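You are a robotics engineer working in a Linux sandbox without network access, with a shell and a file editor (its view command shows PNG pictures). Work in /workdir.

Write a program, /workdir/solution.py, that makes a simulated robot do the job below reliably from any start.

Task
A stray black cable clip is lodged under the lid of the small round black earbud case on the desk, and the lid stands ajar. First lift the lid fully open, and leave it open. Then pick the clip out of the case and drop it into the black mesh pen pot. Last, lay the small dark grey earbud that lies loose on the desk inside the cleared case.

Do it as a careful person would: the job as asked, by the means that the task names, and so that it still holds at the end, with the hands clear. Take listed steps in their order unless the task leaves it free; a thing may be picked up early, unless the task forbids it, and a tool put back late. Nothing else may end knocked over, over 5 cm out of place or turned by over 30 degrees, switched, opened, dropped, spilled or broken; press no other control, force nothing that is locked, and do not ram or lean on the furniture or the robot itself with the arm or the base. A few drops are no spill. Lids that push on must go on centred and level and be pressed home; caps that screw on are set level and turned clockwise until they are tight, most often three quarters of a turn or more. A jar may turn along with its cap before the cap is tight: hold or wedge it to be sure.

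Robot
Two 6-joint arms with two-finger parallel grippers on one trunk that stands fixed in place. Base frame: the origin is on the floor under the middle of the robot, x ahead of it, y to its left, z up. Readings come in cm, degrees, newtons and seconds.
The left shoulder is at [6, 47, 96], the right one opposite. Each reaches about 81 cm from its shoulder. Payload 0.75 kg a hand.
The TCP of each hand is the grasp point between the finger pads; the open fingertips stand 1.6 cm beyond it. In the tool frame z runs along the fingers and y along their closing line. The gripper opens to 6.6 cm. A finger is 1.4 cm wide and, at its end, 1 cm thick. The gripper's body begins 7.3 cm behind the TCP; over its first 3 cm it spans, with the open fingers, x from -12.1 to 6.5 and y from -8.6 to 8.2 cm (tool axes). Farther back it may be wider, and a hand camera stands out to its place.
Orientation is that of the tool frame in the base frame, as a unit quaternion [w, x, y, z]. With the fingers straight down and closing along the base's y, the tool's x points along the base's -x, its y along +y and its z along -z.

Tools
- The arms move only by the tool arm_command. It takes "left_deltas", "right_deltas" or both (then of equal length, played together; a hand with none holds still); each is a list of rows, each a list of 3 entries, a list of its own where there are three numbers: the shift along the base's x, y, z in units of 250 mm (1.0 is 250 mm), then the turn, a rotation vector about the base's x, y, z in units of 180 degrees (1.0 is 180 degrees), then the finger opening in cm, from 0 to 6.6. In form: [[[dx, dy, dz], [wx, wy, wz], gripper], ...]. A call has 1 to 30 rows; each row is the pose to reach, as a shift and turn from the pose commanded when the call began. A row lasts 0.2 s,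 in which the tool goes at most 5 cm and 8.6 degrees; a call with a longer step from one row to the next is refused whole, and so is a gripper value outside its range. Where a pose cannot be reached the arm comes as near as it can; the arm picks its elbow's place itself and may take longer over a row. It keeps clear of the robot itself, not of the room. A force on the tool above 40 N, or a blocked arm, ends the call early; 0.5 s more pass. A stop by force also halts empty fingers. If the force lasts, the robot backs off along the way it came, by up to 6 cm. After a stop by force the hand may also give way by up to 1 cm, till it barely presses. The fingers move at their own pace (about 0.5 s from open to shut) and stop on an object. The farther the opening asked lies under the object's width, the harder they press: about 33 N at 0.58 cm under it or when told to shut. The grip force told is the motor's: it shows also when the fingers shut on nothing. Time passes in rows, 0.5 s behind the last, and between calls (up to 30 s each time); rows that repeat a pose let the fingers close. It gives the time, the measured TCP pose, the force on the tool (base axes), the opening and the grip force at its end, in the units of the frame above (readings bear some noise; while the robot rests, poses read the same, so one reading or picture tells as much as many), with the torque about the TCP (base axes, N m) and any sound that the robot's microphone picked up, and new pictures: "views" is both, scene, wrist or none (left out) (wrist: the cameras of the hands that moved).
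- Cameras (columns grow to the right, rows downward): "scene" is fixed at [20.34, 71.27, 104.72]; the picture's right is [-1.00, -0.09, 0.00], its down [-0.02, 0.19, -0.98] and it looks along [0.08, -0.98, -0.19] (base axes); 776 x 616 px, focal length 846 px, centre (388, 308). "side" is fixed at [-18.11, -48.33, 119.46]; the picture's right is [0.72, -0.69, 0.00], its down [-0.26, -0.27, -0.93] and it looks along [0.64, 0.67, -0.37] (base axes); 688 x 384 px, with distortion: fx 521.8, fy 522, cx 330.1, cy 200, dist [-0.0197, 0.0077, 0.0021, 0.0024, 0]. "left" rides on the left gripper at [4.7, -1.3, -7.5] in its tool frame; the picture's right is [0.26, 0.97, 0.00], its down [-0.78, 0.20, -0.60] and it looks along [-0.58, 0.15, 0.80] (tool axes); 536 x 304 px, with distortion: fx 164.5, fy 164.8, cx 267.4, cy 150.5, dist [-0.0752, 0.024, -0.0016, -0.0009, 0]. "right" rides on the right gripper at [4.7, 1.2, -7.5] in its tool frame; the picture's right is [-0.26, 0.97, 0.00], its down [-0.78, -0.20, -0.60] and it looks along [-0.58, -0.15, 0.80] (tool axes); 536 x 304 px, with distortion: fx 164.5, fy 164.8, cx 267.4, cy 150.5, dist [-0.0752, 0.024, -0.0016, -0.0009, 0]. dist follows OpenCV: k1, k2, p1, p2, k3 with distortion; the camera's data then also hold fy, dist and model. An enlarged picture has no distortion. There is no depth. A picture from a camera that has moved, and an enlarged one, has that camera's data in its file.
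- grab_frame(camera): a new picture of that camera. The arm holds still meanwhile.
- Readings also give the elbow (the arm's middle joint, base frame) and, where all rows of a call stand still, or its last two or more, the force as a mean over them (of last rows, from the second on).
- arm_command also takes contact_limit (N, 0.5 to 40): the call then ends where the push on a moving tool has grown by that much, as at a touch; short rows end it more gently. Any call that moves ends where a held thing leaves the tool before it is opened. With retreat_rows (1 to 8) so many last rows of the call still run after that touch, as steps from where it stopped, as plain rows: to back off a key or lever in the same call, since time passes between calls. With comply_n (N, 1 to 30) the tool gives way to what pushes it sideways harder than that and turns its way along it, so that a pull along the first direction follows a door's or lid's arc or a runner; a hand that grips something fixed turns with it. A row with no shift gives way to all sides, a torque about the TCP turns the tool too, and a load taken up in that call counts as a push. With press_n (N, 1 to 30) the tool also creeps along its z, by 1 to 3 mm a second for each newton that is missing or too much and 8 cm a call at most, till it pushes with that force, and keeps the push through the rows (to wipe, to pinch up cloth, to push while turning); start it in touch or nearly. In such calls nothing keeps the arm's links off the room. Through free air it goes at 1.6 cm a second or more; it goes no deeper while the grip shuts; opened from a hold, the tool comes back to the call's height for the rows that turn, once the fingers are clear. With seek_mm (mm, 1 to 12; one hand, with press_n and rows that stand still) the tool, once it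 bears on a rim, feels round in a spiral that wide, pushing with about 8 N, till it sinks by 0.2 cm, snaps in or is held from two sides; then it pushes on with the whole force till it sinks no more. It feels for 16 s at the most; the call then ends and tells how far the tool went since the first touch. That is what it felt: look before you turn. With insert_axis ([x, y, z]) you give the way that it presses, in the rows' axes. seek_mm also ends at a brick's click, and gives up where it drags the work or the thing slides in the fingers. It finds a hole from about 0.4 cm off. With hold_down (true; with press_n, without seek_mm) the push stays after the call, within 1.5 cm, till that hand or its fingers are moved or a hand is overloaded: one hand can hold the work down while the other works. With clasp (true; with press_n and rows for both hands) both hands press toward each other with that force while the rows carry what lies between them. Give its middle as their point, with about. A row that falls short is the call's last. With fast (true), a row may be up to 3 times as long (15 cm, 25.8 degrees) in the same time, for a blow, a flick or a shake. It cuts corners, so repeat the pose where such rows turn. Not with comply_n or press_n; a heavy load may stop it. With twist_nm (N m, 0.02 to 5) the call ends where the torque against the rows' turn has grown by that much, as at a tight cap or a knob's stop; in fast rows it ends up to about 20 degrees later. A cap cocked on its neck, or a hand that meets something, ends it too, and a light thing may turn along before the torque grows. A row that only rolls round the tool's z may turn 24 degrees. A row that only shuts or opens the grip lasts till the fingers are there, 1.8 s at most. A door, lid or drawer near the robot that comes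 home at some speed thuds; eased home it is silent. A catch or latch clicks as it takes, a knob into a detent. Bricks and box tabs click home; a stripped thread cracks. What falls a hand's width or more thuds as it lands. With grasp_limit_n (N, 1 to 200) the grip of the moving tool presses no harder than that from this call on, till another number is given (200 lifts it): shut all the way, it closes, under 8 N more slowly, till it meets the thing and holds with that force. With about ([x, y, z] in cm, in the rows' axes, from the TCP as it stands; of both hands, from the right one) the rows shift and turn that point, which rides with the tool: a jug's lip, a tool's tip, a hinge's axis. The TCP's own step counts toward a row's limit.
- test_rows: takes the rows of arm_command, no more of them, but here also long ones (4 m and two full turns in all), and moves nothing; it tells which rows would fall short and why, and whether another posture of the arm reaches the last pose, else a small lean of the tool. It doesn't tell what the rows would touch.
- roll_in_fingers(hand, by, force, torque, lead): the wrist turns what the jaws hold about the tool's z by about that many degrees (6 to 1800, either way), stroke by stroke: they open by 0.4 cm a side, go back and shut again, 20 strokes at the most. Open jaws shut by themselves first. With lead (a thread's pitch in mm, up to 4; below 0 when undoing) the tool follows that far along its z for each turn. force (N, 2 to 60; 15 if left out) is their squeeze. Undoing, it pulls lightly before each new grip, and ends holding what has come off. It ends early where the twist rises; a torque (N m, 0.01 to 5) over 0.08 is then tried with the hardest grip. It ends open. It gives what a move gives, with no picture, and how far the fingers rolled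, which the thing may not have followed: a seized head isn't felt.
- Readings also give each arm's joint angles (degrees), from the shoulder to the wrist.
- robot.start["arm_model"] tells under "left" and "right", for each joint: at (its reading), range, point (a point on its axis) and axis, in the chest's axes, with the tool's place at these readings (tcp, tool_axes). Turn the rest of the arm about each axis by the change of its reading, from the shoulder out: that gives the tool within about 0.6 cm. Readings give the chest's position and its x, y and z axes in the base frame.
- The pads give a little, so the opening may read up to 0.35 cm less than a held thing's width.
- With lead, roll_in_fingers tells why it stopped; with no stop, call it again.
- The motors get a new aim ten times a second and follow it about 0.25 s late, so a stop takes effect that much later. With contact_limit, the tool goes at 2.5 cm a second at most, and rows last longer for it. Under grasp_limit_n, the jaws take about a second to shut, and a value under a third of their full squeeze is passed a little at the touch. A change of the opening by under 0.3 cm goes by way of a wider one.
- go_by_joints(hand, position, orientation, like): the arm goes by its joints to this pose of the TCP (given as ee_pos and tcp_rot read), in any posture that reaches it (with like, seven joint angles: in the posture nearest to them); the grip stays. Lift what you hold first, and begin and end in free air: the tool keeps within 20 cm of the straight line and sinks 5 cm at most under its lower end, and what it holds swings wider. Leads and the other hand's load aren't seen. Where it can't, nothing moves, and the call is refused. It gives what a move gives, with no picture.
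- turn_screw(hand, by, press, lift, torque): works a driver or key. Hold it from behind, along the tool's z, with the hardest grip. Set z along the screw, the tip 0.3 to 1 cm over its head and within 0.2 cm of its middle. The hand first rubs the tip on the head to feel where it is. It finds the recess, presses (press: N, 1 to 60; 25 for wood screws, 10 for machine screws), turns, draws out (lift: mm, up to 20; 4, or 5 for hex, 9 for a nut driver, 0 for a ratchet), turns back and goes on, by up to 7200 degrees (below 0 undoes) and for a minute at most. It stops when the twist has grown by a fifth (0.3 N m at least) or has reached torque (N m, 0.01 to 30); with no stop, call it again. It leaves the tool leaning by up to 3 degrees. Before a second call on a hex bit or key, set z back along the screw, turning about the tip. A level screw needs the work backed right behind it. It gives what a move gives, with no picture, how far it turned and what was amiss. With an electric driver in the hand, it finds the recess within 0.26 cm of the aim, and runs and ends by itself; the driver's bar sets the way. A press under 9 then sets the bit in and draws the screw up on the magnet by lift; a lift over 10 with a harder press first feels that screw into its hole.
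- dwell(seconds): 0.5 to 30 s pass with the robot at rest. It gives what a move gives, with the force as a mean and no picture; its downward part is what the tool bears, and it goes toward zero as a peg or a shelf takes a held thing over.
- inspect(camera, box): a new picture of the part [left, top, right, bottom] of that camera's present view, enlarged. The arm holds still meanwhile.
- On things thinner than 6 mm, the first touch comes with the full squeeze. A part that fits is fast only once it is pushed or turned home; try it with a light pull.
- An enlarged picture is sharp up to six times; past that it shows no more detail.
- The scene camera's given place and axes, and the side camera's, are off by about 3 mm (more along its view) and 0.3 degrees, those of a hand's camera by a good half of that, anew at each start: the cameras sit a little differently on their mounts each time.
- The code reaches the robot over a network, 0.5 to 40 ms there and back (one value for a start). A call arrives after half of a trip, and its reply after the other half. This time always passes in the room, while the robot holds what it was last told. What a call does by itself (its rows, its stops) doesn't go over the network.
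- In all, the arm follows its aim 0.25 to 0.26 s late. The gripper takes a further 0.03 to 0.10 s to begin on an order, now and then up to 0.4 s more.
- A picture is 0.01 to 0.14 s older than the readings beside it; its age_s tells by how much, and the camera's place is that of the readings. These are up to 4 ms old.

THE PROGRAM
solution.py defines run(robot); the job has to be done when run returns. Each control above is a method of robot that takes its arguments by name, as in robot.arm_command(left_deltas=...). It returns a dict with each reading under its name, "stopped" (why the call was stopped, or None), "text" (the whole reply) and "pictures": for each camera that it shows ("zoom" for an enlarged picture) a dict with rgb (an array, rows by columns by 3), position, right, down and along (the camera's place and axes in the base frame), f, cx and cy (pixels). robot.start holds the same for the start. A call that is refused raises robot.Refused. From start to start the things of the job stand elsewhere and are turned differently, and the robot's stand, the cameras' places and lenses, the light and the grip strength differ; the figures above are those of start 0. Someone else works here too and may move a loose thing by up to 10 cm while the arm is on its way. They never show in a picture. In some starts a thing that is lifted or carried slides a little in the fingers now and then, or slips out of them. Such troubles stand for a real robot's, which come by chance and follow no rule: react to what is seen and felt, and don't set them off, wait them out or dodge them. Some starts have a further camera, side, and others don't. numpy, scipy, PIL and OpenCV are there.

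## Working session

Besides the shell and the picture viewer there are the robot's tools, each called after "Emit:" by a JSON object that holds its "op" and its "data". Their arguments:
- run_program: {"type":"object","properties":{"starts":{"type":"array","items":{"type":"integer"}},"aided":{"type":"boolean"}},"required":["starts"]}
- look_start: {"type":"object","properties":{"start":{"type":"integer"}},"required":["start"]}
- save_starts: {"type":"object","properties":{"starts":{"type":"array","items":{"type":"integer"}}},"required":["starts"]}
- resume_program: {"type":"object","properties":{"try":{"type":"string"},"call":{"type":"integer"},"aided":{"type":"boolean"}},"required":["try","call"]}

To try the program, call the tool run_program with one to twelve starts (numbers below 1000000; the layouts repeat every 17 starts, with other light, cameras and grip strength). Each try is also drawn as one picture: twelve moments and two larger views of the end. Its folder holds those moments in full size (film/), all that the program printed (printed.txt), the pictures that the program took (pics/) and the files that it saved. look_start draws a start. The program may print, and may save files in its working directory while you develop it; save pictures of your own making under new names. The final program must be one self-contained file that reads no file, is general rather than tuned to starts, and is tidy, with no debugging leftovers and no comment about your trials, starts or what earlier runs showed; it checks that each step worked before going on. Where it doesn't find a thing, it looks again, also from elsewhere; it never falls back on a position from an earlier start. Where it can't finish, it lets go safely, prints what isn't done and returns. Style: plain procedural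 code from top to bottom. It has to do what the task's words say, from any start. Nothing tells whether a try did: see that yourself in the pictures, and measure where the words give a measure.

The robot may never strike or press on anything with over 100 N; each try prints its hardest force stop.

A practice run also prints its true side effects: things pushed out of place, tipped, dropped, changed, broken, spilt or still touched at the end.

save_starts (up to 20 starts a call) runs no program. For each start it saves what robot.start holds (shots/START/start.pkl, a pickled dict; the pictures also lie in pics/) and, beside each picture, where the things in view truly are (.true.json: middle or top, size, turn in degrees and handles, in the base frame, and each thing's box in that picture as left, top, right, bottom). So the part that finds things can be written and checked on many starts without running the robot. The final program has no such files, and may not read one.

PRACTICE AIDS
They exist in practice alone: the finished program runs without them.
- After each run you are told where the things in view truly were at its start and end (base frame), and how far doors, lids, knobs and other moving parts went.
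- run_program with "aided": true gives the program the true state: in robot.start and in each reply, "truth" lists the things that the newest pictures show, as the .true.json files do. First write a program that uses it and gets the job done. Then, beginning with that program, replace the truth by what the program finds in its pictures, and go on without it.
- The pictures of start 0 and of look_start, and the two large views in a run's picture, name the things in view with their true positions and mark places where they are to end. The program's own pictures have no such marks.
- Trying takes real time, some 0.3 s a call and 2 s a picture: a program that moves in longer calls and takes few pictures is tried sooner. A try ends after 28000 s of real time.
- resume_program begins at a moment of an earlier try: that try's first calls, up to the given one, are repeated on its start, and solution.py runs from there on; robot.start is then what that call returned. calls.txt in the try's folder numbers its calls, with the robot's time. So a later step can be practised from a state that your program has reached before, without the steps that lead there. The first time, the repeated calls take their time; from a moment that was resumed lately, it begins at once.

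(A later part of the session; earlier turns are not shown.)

View /tmp/a.png

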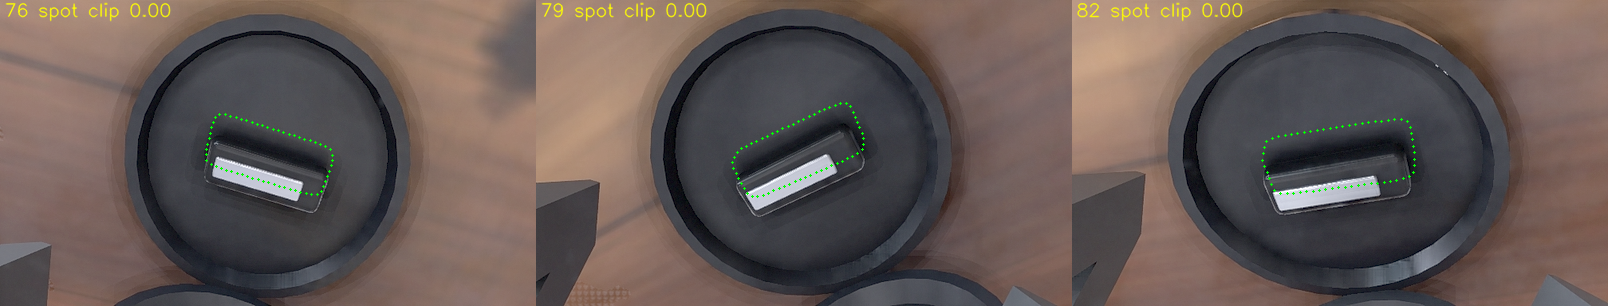

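```bash
cd /workdir; wc -l main.py debug.py; sed -n 1,330p main.py
```

```text
  904 main.py
   90 debug.py
  994 total
"""Lift the earbud case's lid, drop the stray clip into the pen pot, lay the earbud in the case.

Lengths are in cm. A pose is (the point between the fingertips, the tool's rotation matrix).
The hand's camera finds each thing by its outline. Every such measurement also corrects the
model of the arm, whose readings are some degrees off (an iterated Kalman filter).
"""
from itertools import product
from types import SimpleNamespace

import cv2
import numpy as np
from scipy.spatial.transform import Rotation

DEG = np.pi / 180
UP = np.array([0.0, 0.0, 1.0])
DOWNWARD = np.diag([-1.0, 1.0, -1.0])

# The workplace and the shapes of the things.
DESK = 75.3
WORK_AREA = ((24, 64), (-26, 42))
CASE_FLOOR = DESK + 0.8
CASE_RADIUS, CASE_HEIGHT = 3.49, 1.24
HINGE = np.array([3.4, 0.0, 1.3])
LID_PROFILE = ((3.48, 0), (3.29, 0.68), (2.9, 0.98), (2, 1.38), (1, 1.56), (0, 1.64))
LID_OPEN = 100 * DEG
POT_RADIUS, POT_HEIGHT = 4.05, 9.8
SIZE = {"clip": (1.1, 3.0, 0.6), "earbud": (1.6, 2.0, 0.7)}

# The arm and the hand. A finger's section is (distance from its tip, x from, x to, y from, y to).
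MOVING_JOINTS = [0, 1, 3, 4, 5, 6]
DEAD_BAND = np.array([0.23, 1.15, 0.58, 0.25, 0.25, 0.23]) * DEG
NEGLIGIBLE = np.array([0.1, 0.08, 0.18, 0.25, 0.25, 0.4]) * DEG
TIP, WRIST = 1.6, 21.6
FINGER = np.array([(0, -0.52, 0.52, -0.03, 0.04), (2.5, -1.44, 0.97, 0.2, 1.25),
                   (4.7, -2.5, 1.6, 0.4, 2.3), (6.1, -3.4, 2.5, 0.5, 2.5), (8.6, -2.9, 1.8, 0.5, 2.5)])

# Where the filter's state keeps what. A thing is (x, y, z, yaw, tilt of it or its lid, swell of its outline).
OFFSETS, SHIFT, LEAN, MOUNT = slice(0, 6), slice(6, 9), slice(9, 12), slice(12, 15)
SLOT = {name: slice(15 + 6 * i, 21 + 6 * i) for i, name in enumerate(("case", "pot", "earbud", "clip"))}
UNKNOWN = np.array([5, 5, 0.02, 1, 0.4, 0.015])

job = SimpleNamespace()


# ---------------------------------------------------------------- geometry

def turn(vector):
    return cv2.Rodrigues(np.array(vector, float))[0]


def turn_of(matrix):
    return cv2.Rodrigues(matrix)[0].ravel()


def aim(yaw, pitch, side=0.0):
    """The tool's rotation: fingers down, tipped forward by pitch and sideways by side, then turned."""
    return turn([0, 0, yaw]) @ turn([side, 0, 0]) @ turn([0, -pitch, 0]) @ DOWNWARD


def backed(pose, distance):
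    return pose[0] - distance * pose[1][:, 2], pose[1]


def lathe(profile, count=48):
    angles = np.linspace(0, 2 * np.pi, count, endpoint=False)
    return np.vstack([np.c_[r * np.cos(angles), r * np.sin(angles), np.full(count, h)] for r, h in profile])


def pebble(half, roundness):
    """A box with rounded edges, as points on its surface."""
    ball = lathe([(np.cos(a), np.sin(a)) for a in np.linspace(-1.5, 1.5, 11)], 40)
    return np.sign(ball) * np.abs(ball) ** roundness * half


def block(*spans, gap=1.5):
    return np.array(list(product(*(np.linspace(a, b, int((b - a) / gap) + 2) for a, b in spans))))


RIM = lathe([(CASE_RADIUS, CASE_HEIGHT)])
LID = lathe(LID_PROFILE) - [HINGE[0], 0, 0]
POT = [lathe([(4.02, 0), (4.02, 1.1)]), lathe([(3.77, 0.5), (3.77, 9.5)]),
       lathe([(3.9, 9.13), (POT_RADIUS, 9.3), (POT_RADIUS, 9.6), (3.9, POT_HEIGHT)])]
EARBUD = pebble([0.89, 1.09, 0.42], 0.61) + [0, 0, 0.4]
CLIP = pebble([0.55, 1.5, 0.3], 0.25)


def solids(name, thing):
    """The convex parts of a thing, as points in the base frame."""
    tilt = turn([0, thing[4], 0])
    if name == "case":
        parts = [RIM, HINGE + LID @ tilt.T]
    elif name == "clip":
        rolled = CLIP @ tilt.T
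        parts = [rolled - rolled[:, 2].min() * UP]
    else:
        parts = POT if name == "pot" else [EARBUD]
    return [thing[:3] + part @ turn(thing[3] * UP).T for part in parts]


def fingers(opening, stations):
    """Both fingers' corners at these distances from their tips, in the tool frame."""
    sections = zip(stations, *(np.interp(stations, FINGER[:, 0], column) for column in FINGER.T[1:]))
    one = np.array([(x, y + opening / 2, -s) for s, *ends in sections for x in ends[:2] for y in ends[2:]])
    return [one, one * [1, -1, 1]]


def where(name):
    return job.belief[SLOT[name]].copy()


# ---------------------------------------------------------------- the arm's model

def forward(angles, belief=None):
    """Pose and Jacobian at these joint readings: as read, or as they truly are by a belief."""
    if belief is not None:
        place, axes, jacobian = forward(angles + belief[OFFSETS])
        lean = turn(belief[LEAN])
        return job.shoulder + lean @ (place - job.shoulder) + belief[SHIFT], lean @ axes, jacobian
    axes, shift, points, directions = np.eye(3), np.zeros(3), [], []
    for point, axis, angle in zip(job.points, job.axes, angles - job.rest):
        points.append(axes @ point + shift)
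        directions.append(axes @ axis)
        axes = axes @ turn(axis * angle)
        shift = points[-1] - axes @ point
    place, directions = axes @ job.rest_pose[0] + shift, np.array(directions)
    return place, axes @ job.rest_pose[1], np.c_[np.cross(directions, place - np.array(points)), directions].T


def inverse(pose, angles, belief=None):
    """The joint readings near these that give the pose, or None."""
    for _ in range(40):
        place, axes, jacobian = forward(angles, belief)
        error = np.r_[pose[0] - place, turn_of(pose[1] @ axes.T)]
        if np.abs(error * [1, 1, 1, 20, 20, 20]).max() < 0.003:
            return angles
        step = np.linalg.lstsq(jacobian, error, rcond=None)[0]
        angles = angles + step * min(1, 0.4 / np.abs(step).max())
    return None


def comfortable(angles):
    """Whether the joints keep off their limits and the wrist off its stretched position."""
    return angles is not None and angles[4] > 15 * DEG and np.all(
        (angles > job.limits[:, 0] + 5 * DEG) & (angles < job.limits[:, 1] - 5 * DEG))


def posture(pose):
    angles = inverse(pose, job.rest, job.belief)
    if angles is not None and angles[4] < 0:
        angles = inverse(pose, angles * [1, 1, 1, 1, -1, 1] + [0, 0, 0, np.pi, 0, np.pi], job.belief)
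    return None if angles is None else (angles + np.pi) % (2 * np.pi) - np.pi


def stretch(pose):
    return np.linalg.norm(backed(pose, WRIST)[0] - job.shoulder)


def pose_now():
    return forward(job.angles, job.belief)[:2]


def pose_read(reply, hand):
    axes = Rotation.from_quat(np.roll(reply[hand + "_tcp_rot"], -1)).as_matrix()
    return np.array(reply[hand + "_ee_pos"]) + TIP * axes[:, 2], axes


def camera_read(picture):
    axes = Rotation.from_matrix(np.c_[picture["right"], picture["down"], picture["along"]]).as_matrix()
    return np.array(picture["position"]), axes


def note(reply):
    """Take over the joint readings, refined by the finer reading of the hand's place."""
    angles = np.radians(reply[job.hand + "_joint angles"])[MOVING_JOINTS]
    place, _, jacobian = forward(angles)
    job.angles = angles + np.linalg.pinv(jacobian[:3]) @ (pose_read(reply, job.hand)[0] - place)
    job.opening = reply[job.hand + "_opening"]


def take_arm(hand):
    """Work with this arm from now on, knowing nothing yet of its errors or of the things."""
    start = job.robot.start
    model, chest, frame = start["arm_model"][hand], np.array(start["chest position"]), np.array(start["chest axes"])
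    job.hand, job.grip, job.known = hand, 6.6, set()
    job.rest, job.limits = np.radians(model["at"])[MOVING_JOINTS], np.radians(model["range"])[MOVING_JOINTS]
    job.points = np.array(model["point"])[MOVING_JOINTS] @ frame + chest
    job.axes = np.array(model["axis"])[MOVING_JOINTS] @ frame
    job.axes /= np.linalg.norm(job.axes, axis=1)[:, None]
    job.shoulder = job.points[1]
    axes = Rotation.from_matrix((np.array(model["tool_axes"]) @ frame).T).as_matrix()
    job.rest_pose = np.array(model["tcp"]) @ frame + chest + TIP * axes[:, 2], axes
    lens, view = camera_read(start["pictures"][hand])
    job.lens, job.view, job.optics = axes.T @ (lens - job.rest_pose[0]), axes.T @ view, start["pictures"][hand]
    job.body = np.vstack([block((-3, 2.4), (-8.2, 8.2), (-11.6, -8.6)), block((-12, -3), (-2.4, 2.4), (-15.5, -10.6)),
                          block((2.5, 6.6), job.lens[1] + np.array([-1.3, 1.3]), (-11, -8.5)),
                          block((-3.3, 3.3), (-3.3, 3.3), (-25, -12), gap=2.5)])

    job.belief = np.zeros(SLOT["clip"].stop)
    job.belief[MOUNT] = -0.35, 0, -0.05
    job.belief[SLOT["case"]][4] = 25 * DEG
    spread = np.diag(np.r_[np.array([1, 1, 1.5, 3.5, 3.5, 3.5]) * DEG, [1] * 3, [1 * DEG] * 3, [0.18] * 3,
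                           np.tile(UNKNOWN, len(SLOT))] ** 2)
    slope = slopes(lambda belief: forward(job.rest, belief)[0], job.belief, range(MOUNT.start))
    job.spread = np.linalg.inv(np.linalg.inv(spread) + slope.T @ slope / 0.4 ** 2)
    job.slack = np.zeros(6)
    note(job.robot.dwell(seconds=0.5))
    job.seen_at = job.angles


# ---------------------------------------------------------------- moving

def row(start, pose, grip):
    """One row of arm_command, which moves the TCP rather than the fingertips."""
    shift = backed(pose, TIP)[0] - backed(start, TIP)[0]
    return [(shift / 25).tolist(), (turn_of(pose[1] @ start[1].T) / np.pi).tolist(), float(grip)]


def command(rows, **options):
    reply = job.robot.arm_command(**{job.hand + "_deltas": rows}, **options)
    note(reply)
    return reply


def follow(route):
    """Run along joint readings. A joint that turns back is first led through its dead band."""
    route = route + route[-1:]
    for first in range(0, len(route), 30):
        band = DEAD_BAND * min(1, stretch(pose_now()) / 50) ** np.array([0, 1, 1, 0, 0, 0])
        start, rows = forward(job.angles + job.slack), []
        slack, anchor, turned_at, way = job.slack, job.angles, job.angles, np.zeros(6)
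        for angles in route[first:first + 30]:
            moving = np.abs(angles - anchor) > NEGLIGIBLE
            new_way = np.where(moving, np.sign(angles - anchor), way)
            turned_at = np.where(new_way != way, anchor, turned_at)
            anchor, way = np.where(moving, angles, anchor), new_way
            slack = np.where(way != 0, way * np.maximum(way * slack, 0.7 * band), slack)
            rows.append(row(start, forward(angles + slack), job.grip))
        reply = command(rows)
        dragged = way * (job.angles - turned_at) > 0.12 * DEG
        job.slack = np.where(dragged, way * band, np.clip(angles + slack - job.angles, -band, band))
        if reply["stopped"]:
            return False
    return True


def eased(count):
    """Shares of a way that start and end slowly; no step is longer than 1 / count."""
    return (1 - np.cos(np.linspace(0, np.pi, int(count * np.pi / 2) + 2)[1:])) / 2


def trace(angles, poses):
    """Joint readings that lead on from these through the poses, or None."""
    route = [angles]
    for pose in poses:
        route.append(inverse(pose, route[-1], job.belief))
        if route[-1] is None:
            return None
    return route[1:]


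def straight(angles, goal, pace=2.0):
    place, axes, _ = forward(angles, job.belief)
    shift, spin = goal[0] - place, turn_of(goal[1] @ axes.T)
    shares = eased(max(np.linalg.norm(shift) / pace, np.linalg.norm(spin) / (4 * DEG)))
    return trace(angles, [(place + share * shift, turn(share * spin) @ axes) for share in shares])


def swing(start, end):
    """Joint readings that change evenly from one posture to another."""
    poses = [forward(angles) for angles in np.linspace(start, end, 9)]
    count = 8 * max(max(np.linalg.norm(a[0] - b[0]) / 2.2, np.linalg.norm(turn_of(a[1] @ b[1].T)) / (4.5 * DEG))
                    for a, b in zip(poses, poses[1:]))
    return [start + share * (end - start) for share in eased(count)]


def move(goal, pace=2.0):
    route = straight(job.angles, goal, pace)
    return route is not None and follow(route)


def set_grip(opening, force=200):
    job.grip = opening
    command([[[0, 0, 0], [0, 0, 0], float(opening)]] * 3, grasp_limit_n=force)


def park(hand):
    """Take an idle hand aside, in front of its own shoulder."""
    here = pose_read(job.robot.dwell(seconds=0.5), hand)
    shift = np.array([24, 40 if hand == "left" else -40, DESK + 32]) - here[0]
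    rows = [row(here, (here[0] + share * shift, here[1]), 6.6) for share in eased(np.linalg.norm(shift) / 4)]
    job.robot.arm_command(**{hand + "_deltas": rows})


# ---------------------------------------------------------------- keeping clear

def clearance(pose, opening, touching=()):
    """The hand's least distance from anything; the fingers may touch what is named."""
    tips = np.vstack(fingers(opening, np.arange(0, 8.7, 0.6)))
    tips = np.vstack([tips, (tips + np.roll(tips, 2, axis=0)) / 2])
    points = pose[0] + np.vstack([tips, job.body]) @ pose[1].T
    x, y, z = points.T
    gaps = {"desk": z - DESK, "shelf": np.maximum(62.5 - x, 83 - z), "stand": np.maximum(x - 20.5, z - 83.5),
            "laptop": np.maximum(41 - y, np.minimum(z - DESK - 2, 50 - x))}
    if "pot" in job.known:
        off = np.hypot(*(points[:, :2] - where("pot")[:2]).T) - POT_RADIUS
        gaps["pot"] = np.maximum(off, z - DESK - POT_HEIGHT)
        gaps["pot wall"] = np.maximum(np.abs(off + 0.2) - 0.2, z - DESK - POT_HEIGHT)
    if "case" in job.known:
        case = where("case")
        local = (points - case[:3]) @ turn(case[3] * UP)
        off = np.hypot(*local.T[:2]) - CASE_RADIUS
        gaps["case"] = np.maximum(off, local[:, 2] - CASE_HEIGHT)
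        gaps["rim"] = np.maximum(np.abs(off + 0.2) - 0.2, local[:, 2] - CASE_HEIGHT)
        local = (local - HINGE) @ turn([0, case[4], 0]) + [HINGE[0], 0, 0]
        dome = np.linalg.norm(local + 5.06 * UP, axis=1) - 6.7
        gaps["lid"] = np.maximum.reduce([np.hypot(*local.T[:2]) - CASE_RADIUS, -local[:, 2], dome])
    return min(gap[len(tips) if name in touching else 0:].min() for name, gap in gaps.items())


def choose(options, touching=(), room=1.5):
    """Of (cost, poses, opening, ...), the one that best keeps clear and in easy reach, or None."""
    costs = [cost + max(0, max(map(stretch, poses)) - 54) ** 2 / 6 for cost, poses, *_ in options]
    best, least = None, 16
    for index in np.argsort(costs):
        if costs[index] >= least:
            break
        poses, opening = options[index][1:3]
        gap = min(clearance(pose, opening, touching) for pose in poses)
        cost = costs[index] + 8 * max(0, 1 - gap / room) ** 2
        if gap > 0.15 and cost < least and all(comfortable(posture(pose)) for pose in poses):
```

```bash
cd /workdir; sed -n 330,900p main.py | head -c 29000
```

```text
        if gap > 0.15 and cost < least and all(comfortable(posture(pose)) for pose in poses):
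            best, least = options[index], cost
    return best


def raised(pose, level):
    way = UP - pose[1][:, 2]
    return pose[0] + way / way[2] * max(0, DESK + level - pose[0][2]), pose[1]


def travel(goal, lowest=0):
    """Go to a pose through free air, by the lowest way that keeps clear."""
    opening = max(job.grip, job.opening)
    wanted = min(2, clearance(pose_now(), opening) - 0.1, clearance(goal, opening) - 0.1)
    best, widest = None, min(wanted, 0.5) - 0.01
    for level in np.unique(np.maximum(lowest, (0, 6, 10, 14, 18, 23))):
        rise, over = straight(job.angles, raised(pose_now(), level)), posture(raised(goal, level))
        sink = straight(over, goal) if comfortable(over) else None
        if rise and sink:
            route = rise + swing(rise[-1], over) + sink
            gap = min(clearance(forward(angles, job.belief), opening) for angles in route)
            if gap > widest:
                best, widest = route, gap
            if gap >= wanted:
                break
    return best is not None and follow(best)


# ---------------------------------------------------------------- seeing

def camera(angles, belief):
    place, axes, _ = forward(angles, belief)
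    return place + axes @ (job.lens + belief[MOUNT]), axes @ job.view


def pixels(picture, points):
    """Where points in the camera's frame show in a picture."""
    flat = points[..., :2] / np.maximum(points[..., 2:], 0.5)
    if picture.get("dist") is not None:
        square = np.sum(flat ** 2, axis=-1, keepdims=True)
        flat = flat * (1 + picture["dist"][0] * square + picture["dist"][1] * square ** 2)
    return flat * [picture["f"], picture.get("fy") or picture["f"]] + [picture["cx"], picture["cy"]]


def woodness(colour):
    """How much warmer than grey a colour is: the desk is, the things and the fingers are not."""
    return (colour[..., 0] - colour[..., 2]) / (colour.sum(axis=-1) + 15)


def seen_fingers(opening, stations, belief):
    return [(part - job.lens - belief[MOUNT]) @ job.view for part in fingers(opening, stations)]


def unhidden(picture):
    """1 where the fingers leave a picture free, else 0."""
    free = np.ones(picture["rgb"].shape[:2], np.uint8)
    for stations in ((0, 4), (4, 6.1, 7)):
        for part in seen_fingers(job.opening, stations, job.belief):
            cv2.fillConvexPoly(free, cv2.convexHull(pixels(picture, part).astype(np.int32)), 0)
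    return (cv2.distanceTransform(free, cv2.DIST_L2, 3) > picture["f"] / 100).astype(np.float32)


def photograph(points=None, margin=0.0):
    """A picture from the hand: all of its view, or enlarged round these points in its frame."""
    if points is None:
        picture = dict(job.robot.grab_frame(camera=job.hand)["pictures"][job.hand])
    else:
        spots, size = pixels(job.optics, points), np.array(job.optics["rgb"].shape[1::-1])
        half = np.ptp(spots, axis=0) / 2 + margin * job.optics["f"] / points[:, 2].mean()
        half = size * np.clip(max(half / size), 1 / 12, 1 / 2)
        middle = np.clip((spots.min(axis=0) + spots.max(axis=0)) / 2, half, size - half)
        box = np.r_[middle - half, middle + half].round().astype(int).tolist()
        picture = dict(job.robot.inspect(camera=job.hand, box=box)["pictures"]["zoom"])
    lens, view = camera_read(picture)
    axes = view @ job.view.T
    angles = inverse((lens - axes @ job.lens, axes), job.angles)
    picture["angles"] = job.angles if angles is None else angles
    picture["colour"] = cv2.GaussianBlur(picture["rgb"].astype(np.float32), (0, 0), 0.8)
    picture["free"] = unhidden(picture)

    moved = np.abs(picture["angles"] - job.seen_at).sum()
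    drift = np.r_[[(0.2 * DEG) ** 2] * 6, [0.08 ** 2] * 3, np.zeros(len(job.belief) - 9)]
    job.spread, job.seen_at = job.spread + np.diag(drift * (moved + 0.03)), picture["angles"]
    return picture


def sample(image, spots, outside=0.0):
    spots = spots.astype(np.float32)
    return cv2.remap(image, spots, None, cv2.INTER_LINEAR, borderMode=cv2.BORDER_CONSTANT, borderValue=outside)


def outline(picture, parts, count):
    """Points on the silhouette of convex parts in the camera's frame.

    Gives for each the indices of the two corners that it lies between, its share of the way from
    one to the other, its pixel and the outward normal there.
    """
    hulls, first = [], 0
    for part in parts:
        spots = pixels(picture, part)
        corners = cv2.convexHull(spots.astype(np.float32), returnPoints=False)[:, 0]
        sides = np.roll(spots[corners], -1, axis=0) - spots[corners]
        lengths = np.linalg.norm(sides, axis=1) + 1e-9
        hulls.append((corners + first, spots[corners], sides, lengths, sides[:, ::-1] * [1, -1] / lengths[:, None]))
        first += len(part)
    found = []
    for corners, spots, sides, lengths, normals in hulls:
        ends, along = np.cumsum(lengths), (np.arange(count) + 0.5) / count * lengths.sum()
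        side = np.searchsorted(ends, along)
        share = 1 - (ends[side] - along) / lengths[side]
        at = spots[side] + share[:, None] * sides[side]
        keep = np.ones(count, bool)
        for other in hulls:
            if other[0] is not corners:
                keep &= np.sum((at[:, None] - other[1]) * other[4], axis=2).max(axis=1) > 0
        pairs = np.c_[corners[side], np.roll(corners, -1)[side]]
        found.append([values[keep] for values in (pairs, share, at, normals[side])])
    return [np.concatenate(values) for values in zip(*found)]


def variants(name, coarse):
    """The (yaw, tilt) that a thing may have, each with a small handicap for being unexpected."""
    yaw, tilt = where(name)[3:5]
    if name == "pot":
        return [(0, 0, 0)]
    if name == "case":
        turns = (0, -45, 45) if coarse else (0, -20, 20, -45, 45, -70, 70, -100, 100, -135, 135, 180)
        return [(yaw + by * DEG, lid, 0.06 * (by != 0) + 0.0003 * abs(by) + 0.05 * (lid != tilt))
                for by in turns for lid in {tilt, 25 * DEG, 50 * DEG, 75 * DEG, LID_OPEN}]
    return [(yaw + by * DEG, roll * DEG, 0) for by in range(0, 180, 45 if coarse else 15)
            for roll in ((0, 90) if name == "clip" else (0,))]


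def matches(name, picture, centres, span, step, shapes):
    """Try a thing's outline on a grid round each centre; gives (score, thing), the best first."""
    lens, view = camera(picture["angles"], job.belief)
    shifts = block((-span, span), (-span, span), (0, 0), gap=step)[::2]
    wood, light = woodness(picture["colour"]), picture["colour"].sum(axis=2)
    glare = np.clip(light / np.percentile(light[wood >= np.percentile(wood, 70)], 80) - 1.3, -1, 0.25)
    wood = np.where(picture["free"] > 0, np.maximum(wood, glare), np.nan).astype(np.float32)
    found = []
    for centre in centres:
        middle = (centre + (0.4 if name in SIZE else 3) * UP - lens) @ view
        spots = pixels(picture, middle + shifts @ view)
        if middle[2] < 5 or not sample(picture["free"], spots[None]).any():
            continue
        moves, best = (spots - pixels(picture, middle))[:, None], (-1, None)
        for yaw, tilt, handicap in shapes:
            thing = np.r_[centre, yaw, tilt, 0]
            _, _, at, normals = outline(picture, [(part - lens) @ view for part in solids(name, thing)], 32)
            reach = normals * max(1.5, 0.8 * step * picture["f"] / middle[2])
            contrast = sample(wood, at + moves + reach, np.nan) - sample(wood, at + moves - reach, np.nan)
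            scores = np.clip(np.nan_to_num(contrast, nan=0.03) / 0.12, -0.5, 1).mean(axis=1) - handicap
            if scores.max() > best[0]:
                best = scores.max(), thing + np.r_[shifts[scores.argmax()], 0, 0, 0]
        found.append(best)
    return sorted(found, key=lambda match: -match[0])


def edges(picture, at, normals, reach):
    """The step from grey to wood along each normal: its pixel, and whether there is a sharp one."""
    steps, window = np.arange(-reach - 4, reach + 5), np.arange(-3, 4)
    spots = at[:, None] + steps[:, None] * normals[:, None]
    colour = sum(sample(picture["colour"], spots + k * normals[:, None, ::-1] * [1, -1]) for k in (-1, 0, 1)) / 3
    middles = np.arange(4, len(steps) - 4)
    rises = woodness(colour)[:, middles[:, None] + window] @ (np.sign(window) / 3)
    rises *= sample(picture["free"], spots)[:, middles[:, None] + window].min(axis=2) > 0.99
    best = np.argmax(rises * (1 - 0.3 * (steps[middles] / reach) ** 2), axis=1)
    rays = np.arange(len(at))
    warmth = colour[rays[:, None], middles[best][:, None] + window] @ [1, 0, -1]
    share = np.clip((warmth - warmth[:, :1]) / np.maximum(warmth[:, -1:] - warmth[:, :1], 1), 0, 1)
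    return at + (steps[middles[best]] + 3.5 - share.sum(axis=1))[:, None] * normals, rises[rays, best] > 0.04


def slopes(function, belief, indices):
    value = function(belief)
    slope = np.zeros((len(value), len(belief)))
    for index in indices:
        slope[:, index] = (function(belief + 1e-4 * (np.arange(len(belief)) == index)) - value) / 1e-4
    return slope


def weigh(gaps, indices, weights, start, mean, spread):
    """The belief that best suits both these gaps and a prior: (belief, its spread, the misfit)."""
    trust, belief = np.linalg.inv(spread), start
    for _ in range(3):
        slope = slopes(gaps, belief, indices)
        information = trust + slope.T @ (weights[:, None] * slope)
        belief = belief - np.linalg.solve(information, slope.T @ (weights * gaps(belief)) + trust @ (belief - mean))
    misfit = weights @ gaps(belief) ** 2 + (belief - mean) @ trust @ (belief - mean)
    return belief, np.linalg.inv(information), misfit


def fit(picture, shape, indices, mean, spread, reaches, count=60):
    """Fit the parts that shape(belief) gives, with their swell, to the picture's edges."""
    result = SimpleNamespace(belief=mean, quality=0.0)
    for reach in reaches:
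        parts, _ = shape(result.belief)
        pairs, share, at, normals = outline(picture, parts, count)
        scale = np.vstack(parts)[pairs[:, 0], 2] / picture["f"]
        spots, sharp = edges(picture, at, normals, int(np.clip(reach / scale.mean(), 3, 60)))
        if sharp.sum() < 10:
            return SimpleNamespace(quality=0.0)

        def gaps(belief):
            parts, swell = shape(belief)
            ends = np.vstack(parts)[pairs]
            model = pixels(picture, ends[:, 0] + share[:, None] * (ends[:, 1] - ends[:, 0]))
            return np.sum((model - spots) * normals, axis=1) * scale + swell

        noise = np.hypot(0.025, 0.5 * scale)
        weights = sharp / (2 * noise) ** 2 / (1 + (gaps(result.belief) / np.maximum(noise, reach / 3)) ** 2)
        result.belief, result.spread, result.misfit = weigh(gaps, indices, weights, result.belief, mean, spread)
    shown = sample(picture["free"], at[None])[0] > 0.99
    result.quality = np.sum(sharp & (np.abs(gaps(result.belief)) < 2.5 * noise)) / max(shown.sum(), 0.5 * len(at))
    result.gaps, result.weights = gaps, weights
    return result


def loosened(name, doubt):
    """The spread with what was known of a thing forgotten."""
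    spread, slot = job.spread.copy(), SLOT[name]
    spread[slot, :], spread[:, slot] = 0, 0
    spread[slot, slot] = np.diag(doubt ** 2)
    return spread


def in_view(name, thing, share=0.35):
    """The thing's points that the camera can see, in its frame; none if they are less than this share."""
    lens, view = camera(job.angles, job.belief)
    points = (np.vstack(solids(name, thing)) - lens) @ view
    shown = (points[:, 2] > 3) & (sample(unhidden(job.optics), pixels(job.optics, points)[None])[0] > 0.99)
    return points[shown & (shown.mean() >= share)]


def measure(name, guess, span):
    """Look closely for a thing near a guess. If it is there, update the belief and say so."""
    slot, points = SLOT[name], in_view(name, guess)
    if len(points) == 0:
        return False
    picture = photograph(points, span)
    step = 0.15 if name in SIZE else 0.3
    found = matches(name, picture, [guess[:3]], span, step, variants(name, False))
    if not found:
        return False

    def shape(belief):
        lens, view = camera(picture["angles"], belief)
        return [(part - lens) @ view for part in solids(name, belief[slot])], belief[slot][5]

    indices, mean = np.r_[:MOUNT.stop, slot], job.belief.copy()
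    mean[slot] = found[0][1]
    reaches = np.array([3, 2, 1.2, 0.7, 0.5, 0.5]) * step
    result = fit(picture, shape, indices, mean, loosened(name, UNKNOWN), reaches)
    if result.quality < 0.55 or result.misfit > 60:
        return False
    belief, spread, misfit = weigh(result.gaps, indices, result.weights, result.belief, job.belief, job.spread)
    stayed = name in job.known and misfit < result.misfit + 25
    job.belief, job.spread = (belief, spread) if stayed else (result.belief, result.spread)
    job.known.add(name)
    return True


def measure_fingers():
    """Find how the camera sits on its mount from where it sees the fingertips."""
    picture = photograph(np.vstack(seen_fingers(job.opening, (0, 2), job.belief)), 0.6)
    picture["free"][:] = 0
    for part in seen_fingers(job.opening, (0, 0.2), job.belief):
        cv2.circle(picture["free"], pixels(picture, part.mean(axis=0)).astype(int).tolist(), int(picture["f"] / 8), 1, -1)
    result = fit(picture, lambda belief: (seen_fingers(job.opening, (0, 2.5), belief), 0), np.r_[MOUNT],
                 job.belief, job.spread, (0.5, 0.4, 0.25, 0.15, 0.1, 0.1), 100)
    if result.quality > 0.35:
        job.belief, job.spread = result.belief, result.spread
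    return result.quality > 0.35


def search(names):
    """Search all that the hand's camera sees of the desk; gives the names still missing."""
    picture = photograph()
    centres = block(*WORK_AREA, (DESK, DESK), gap=6)[::2]
    missing = []
    for name in names:
        found = matches(name, picture, centres, 3, 0.3 if name in SIZE else 0.6, variants(name, True))
        guesses = []
        for score, thing in found:
            if score > 0.4 and all(np.linalg.norm(thing[:2] - other[:2]) > 2 for other in guesses):
                guesses.append(thing)
        if not any(measure(name, guess, 1.2) for guess in guesses[:4]):
            missing.append(name)
    return missing


def look(name):
    """Check on a thing from where the hand is: where it was last, or else anywhere in view."""
    return measure(name, where(name), 1.2) or not search([name])


def look_at(target, distance, yaw=-15, pitch=10, lowest=0):
    """Point the fingers at a place from this far off, as nearly in this direction as is possible."""
    best = choose([(abs(y - yaw) / 30 + abs(p - pitch) / 15, [backed((target, aim(y * DEG, p * DEG)), distance)], job.grip)
                   for y, p in product(range(-90, 91, 15), range(-10, 71, 10))], room=3)
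    return best is not None and travel(best[1][0], lowest)


def find(*names):
    """Search the desk from one place after another until these things are found."""
    missing = search(names)
    for x, y in ((40, 10), (52, 8), (32, 4), (42, -12), (44, 28), (58, 20), (30, 24), (54, -8)):
        if missing and look_at(np.array([x, y, DESK]), 25, lowest=14):
            missing = search(missing)
    if missing:
        raise RuntimeError("the " + " and the ".join(missing) + " could not be found")


def survey():
    """Find the things, and learn the arm's errors by looking at them from several sides."""
    find("pot", "case", "earbud")
    for distance, yaw, pitch in ((24, -60, 30), (12, -45, 0), (18, 30, 30), (13, 0, 40)):
        if look_at(where("case")[:3], distance, yaw, pitch):
            if not look("case"):
                find("case")
            for name in ("pot", "earbud"):
                measure(name, where(name), 1.2)
            measure_fingers()


def spot_in_case(name):
    """Look for a small thing on the case's floor, which is smooth but for what lies on it."""
    case, (width, length, height) = where("case"), SIZE[name]
    lens, view = camera(job.angles, job.belief)
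    picture = photograph((case[:3] + RIM - lens) @ view, 0.2)
    x, y = np.meshgrid(*[np.linspace(-3.6, 3.6, 181)] * 2)
    spots = pixels(picture, (np.dstack([case[0] + x, case[1] + y, 0 * x + CASE_FLOOR + height / 2]) - lens) @ view)
    floor = (np.hypot(x, y) < 2.6) & (sample(picture["free"], spots) > 0.99)
    light = np.log(cv2.GaussianBlur(sample(picture["colour"], spots).mean(axis=2), (0, 0), 1) + 8)
    slope = (np.gradient(light, 0.04, axis=1) + 1j * np.gradient(light, 0.04, axis=0))
    if floor.sum() < 3000:
        return False
    busy = floor * np.clip((np.abs(slope) - 2.5 * np.percentile(np.abs(slope[floor]), 30)) / 1.2, 0, 1)
    yaw = np.angle(np.sum(busy * np.exp(2j * np.angle(slope)))) / 2
    across, along = x * np.cos(yaw) + y * np.sin(yaw), y * np.cos(yaw) - x * np.sin(yaw)
    footprint = cv2.GaussianBlur(1.0 * (np.abs(across) < width / 2) * (np.abs(along) < length / 2), (0, 0), 6)
    response = cv2.filter2D(busy, -1, footprint / footprint.sum(), borderType=cv2.BORDER_CONSTANT)
    best = np.unravel_index(response.argmax(), response.shape)
    job.response = response[best]
    if response[best] < 0.15:
        return False
    job.belief[SLOT[name]] = case[0] + x[best], case[1] + y[best], CASE_FLOOR, yaw, 0, 0
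    job.spread = loosened(name, UNKNOWN)
    return True


def check_case():
    """Look into the case from in front of it."""
    for _ in range(3):
        case = where("case")
        if not (look_at(case[:3] + UP, 10, case[3] / DEG - 15, 10) and look("case")):
            find("case")
        elif not shifted("case", case, 2):
            return
    raise RuntimeError("there is no good view into the case")


def shifted(name, before, limit):
    return np.linalg.norm(where(name)[:2] - before[:2]) > limit


def still_there(name):
    """Look at a thing once more; say whether it is where it was."""
    before, case = where(name), where("case")
    if name in SIZE and before[2] > DESK + 0.4:
        seen = look("case") and not shifted("case", case, 0.6) and spot_in_case(name)
    else:
        seen = look(name)
    turned = abs(np.sin(where(name)[3] - before[3])) > 0.3 and name != "pot"
    return seen and not turned and not shifted(name, before, 0.8)


# ---------------------------------------------------------------- the lid

def lid_arc(yaw, pitch, angles):
    """Poses with the leading corner of the shut fingers under the lid at these angles of it."""
    case = where("case")
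    axes, under = aim(case[3] + yaw, pitch), [-HINGE[0] - 2.3 * np.cos(yaw), -2.3 * np.sin(yaw), 0]
    points = [case[:3] + turn(case[3] * UP) @ (HINGE + turn([0, angle, 0]) @ under) for angle in angles]
    return [(point + FINGER[0, 2] * axes[:, 0], axes) for point in points]


def lid_path(yaw, pitch, shares):
    """Poses over and in front of the lid's gap, and then along its arc to a little past fully open."""
    first = max(where("case")[4] - 11 * DEG, 12 * DEG)
    arc = lid_arc(yaw, pitch, first + (LID_OPEN + 10 * DEG - first) * np.r_[0, shares])
    front = arc[0][0] - 2.6 * turn((where("case")[3] + yaw) * UP)[:, 0]
    return [(front + 4.5 * UP, arc[0][1]), (front + UP, arc[0][1]), (front, arc[0][1])] + arc


def push_lid():
    """Slip the shut fingers under the lid and lead it open."""
    best = choose([((yaw / 20) ** 2 + (54 - pitch) / 10, lid_path(yaw * DEG, pitch * DEG, (0.25, 0.5, 0.75, 1)), 0,
                    yaw * DEG, pitch * DEG) for yaw, pitch in product(range(-60, 61, 10), (54, 48, 42))],
                  touching=("lid", "case", "rim"))
    if best is None:
        raise RuntimeError("there is no room to reach under the lid")
    set_grip(0)
    if not (travel(best[1][0]) and still_there("case")):
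        return
    path = lid_path(*best[3:], eased(12))
    if move(path[1]) and move(path[2], 0.5) and move(path[3], 0.7):
        for part in (path[4:-5], path[-5:]):
            route = trace(job.angles, part)
            if route is None or not follow(route):
                break
    move(backed(pose_now(), 5), 1)
    set_grip(6.6)


def open_lid():
    for _ in range(6):
        if where("case")[4] > LID_OPEN - 4 * DEG:
            return
        push_lid()
        check_case()
    raise RuntimeError("the lid would not stay open")


# ---------------------------------------------------------------- picking and placing

def grip_pose(place, yaw, pitch, side, opening):
    """The pose whose fingertips all but touch the support round a small thing at this place."""
    axes = aim(yaw, pitch, side)
    tip = place - 0.5 * np.clip(pitch / (35 * DEG), -1, 1) * axes[:, 0]
    tip[2] = place[2] + 0.08 - (np.vstack(fingers(opening, [0])) @ axes.T)[:, 2].min()
    return tip, axes


def choose_grip(place, ways):
    """Of (cost, yaw, pitch, side, opening), the best way for the fingers to come down to a place."""
    touching = ("desk", "case") if place[2] > DESK + 0.4 else ("desk",)
    options = []
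    for cost, *way in ways:
        pose = grip_pose(place, *way)
        cost += abs(turn_of(pose[1] @ DOWNWARD)[2]) / 3
        options.append((cost, [backed(pose, back) for back in (7, 3.5, 1.5, 0)], way[3], way))
    return choose(options, touching, 1.2)


def plan_pick(name):
    thing = where(name)
    return choose_grip(thing[:3], [
        ((pitch / 25) ** 2 + abs(skew) / 10 + abs(side) / 5 + 0.5 * (quarter % 2 == 0),
         thing[3] + (90 * quarter + skew) * DEG, pitch * DEG, side * DEG, SIZE[name][1 - quarter % 2] + 1.3)
        for quarter, skew, pitch, side in product(range(4), (0, -14, 14), range(-48, 49, 8), (0, -7, 7))])


def come_down(name, target):
    """Approach the pose that target() gives along the fingers, checking on a thing on the way."""
    if not (travel(backed(target(), 7)) and still_there(name) and move(backed(target(), 3.5), 1) and still_there(name)):
        return False
    return all(move(backed(target(), back), 0.5) for back in (1.8, 0.9, 0.35, 0))


def holding():
    return job.grip == 0 and job.opening > 0.3


def pick(name):
    """Take a small thing and lift it. Gives the pitch of the fingers, or None if that failed."""
    best = plan_pick(name)
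    if best is None:
        raise RuntimeError("there is no room to grip the " + name)
    yaw, pitch, side, opening = best[3]
    skew = yaw - where(name)[3]
    set_grip(opening)

    def target():
        thing = where(name)
        return grip_pose(thing[:3], yaw + np.arcsin(np.sin(2 * (thing[3] + skew - yaw))) / 2, pitch, side, opening)

    if come_down(name, target):
        set_grip(0, 15)
        if abs(job.opening - (opening - 1.4)) > 0.5:
            set_grip(opening)
    if pose_now()[0][2] < DESK + 4:
        move(backed(pose_now(), 3.5), 0.7)
    return pitch if holding() else None


def lay(pitch, support, place):
    """Set what the fingers hold down at place(), on the desk or in the case, and let go."""
    opening = job.opening + 0.9
    best = choose_grip(place(), [((by / 10) ** 2, yaw * DEG, pitch + by * DEG, 0, opening)
                                 for yaw, by in product(range(-180, 180, 15), (0, -8, 8, -16, 16, -24, 24))])
    if best is None:
        raise RuntimeError("there is no room to set the earbud down")
    lift = (0.05 + 0.8 * abs(np.sin(best[3][1] - pitch))) * UP
    if come_down(support, lambda: grip_pose(place() + lift, *best[3])) and holding():
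        set_grip(opening)
    if pose_now()[0][2] < DESK + 4:
        move(backed(pose_now(), 3.5), 0.7)


def drop_in_pot():
    """Carry the clip into the pot's mouth and let go. Says whether it was let go there."""
    pot = where("pot")
    if not (look_at(pot[:3] + POT_HEIGHT * UP, 10, -30, 10) and holding()):
        return False
    if not look("pot"):
        find("pot")
    if shifted("pot", pot, 2):
        return False
    opening, inward = job.opening + 1, (job.shoulder - pot[:3]) * [1, 1, 0]

    def target(yaw, pitch, depth, near):
        mouth = where("pot")[:3] + (POT_HEIGHT - depth) * UP + near * inward / np.linalg.norm(inward)
        return mouth, aim(yaw * DEG, pitch * DEG)

    best = choose([(abs(way[0] + 30) / 60 + way[1] / 25 + (2 - way[2]) + 1.5 * way[3],
                    [backed(target(*way), back) for back in (6, 3, 0)], opening, way)
                   for way in product(range(-90, 91, 15), range(0, 81, 10), (2, 0.5, -1), (0, 1.3))], ("pot",), 1.2)
    if best is None:
        raise RuntimeError("the pen pot is out of reach")
    let_go = (travel(best[1][0]) and holding() and still_there("pot")
              and move(backed(target(*best[3]), 2), 1) and move(target(*best[3]), 0.7) and holding())
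    if let_go:
        set_grip(opening)
    move(backed(target(*best[3]), 8))
    return let_go and still_there("pot")


def locate(name):
    """Find a small thing that is not in the fingers: in the case, or else on the desk."""
    set_grip(6.6)
    check_case()
    if not spot_in_case(name):
        job.belief[SLOT[name]][2] = DESK
        job.known.discard(name)
        find(name)


def remove_clip():
    for _ in range(10):
        if not holding():
            locate("clip")
            pick("clip")
        if holding() and drop_in_pot():
            set_grip(6.6)
            photograph()
            check_case()
            if not spot_in_case("clip"):
                return
    raise RuntimeError("the clip could not be brought into the pen pot")


def stow_earbud():
    pitch = None
    for _ in range(10):
        if not holding():
            pitch = pick("earbud")
        if holding():
            lay(pitch, "case", lambda: np.r_[where("case")[:2], CASE_FLOOR])
        if not holding():
            locate("earbud")
            if where("earbud")[2] > DESK + 0.4 and not shifted("earbud", where("case"), 1.2):
                return
    raise RuntimeError("the earbud could not be laid in the case")


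def run(robot):
    job.robot = robot
    park("right")
    take_arm("left")
```

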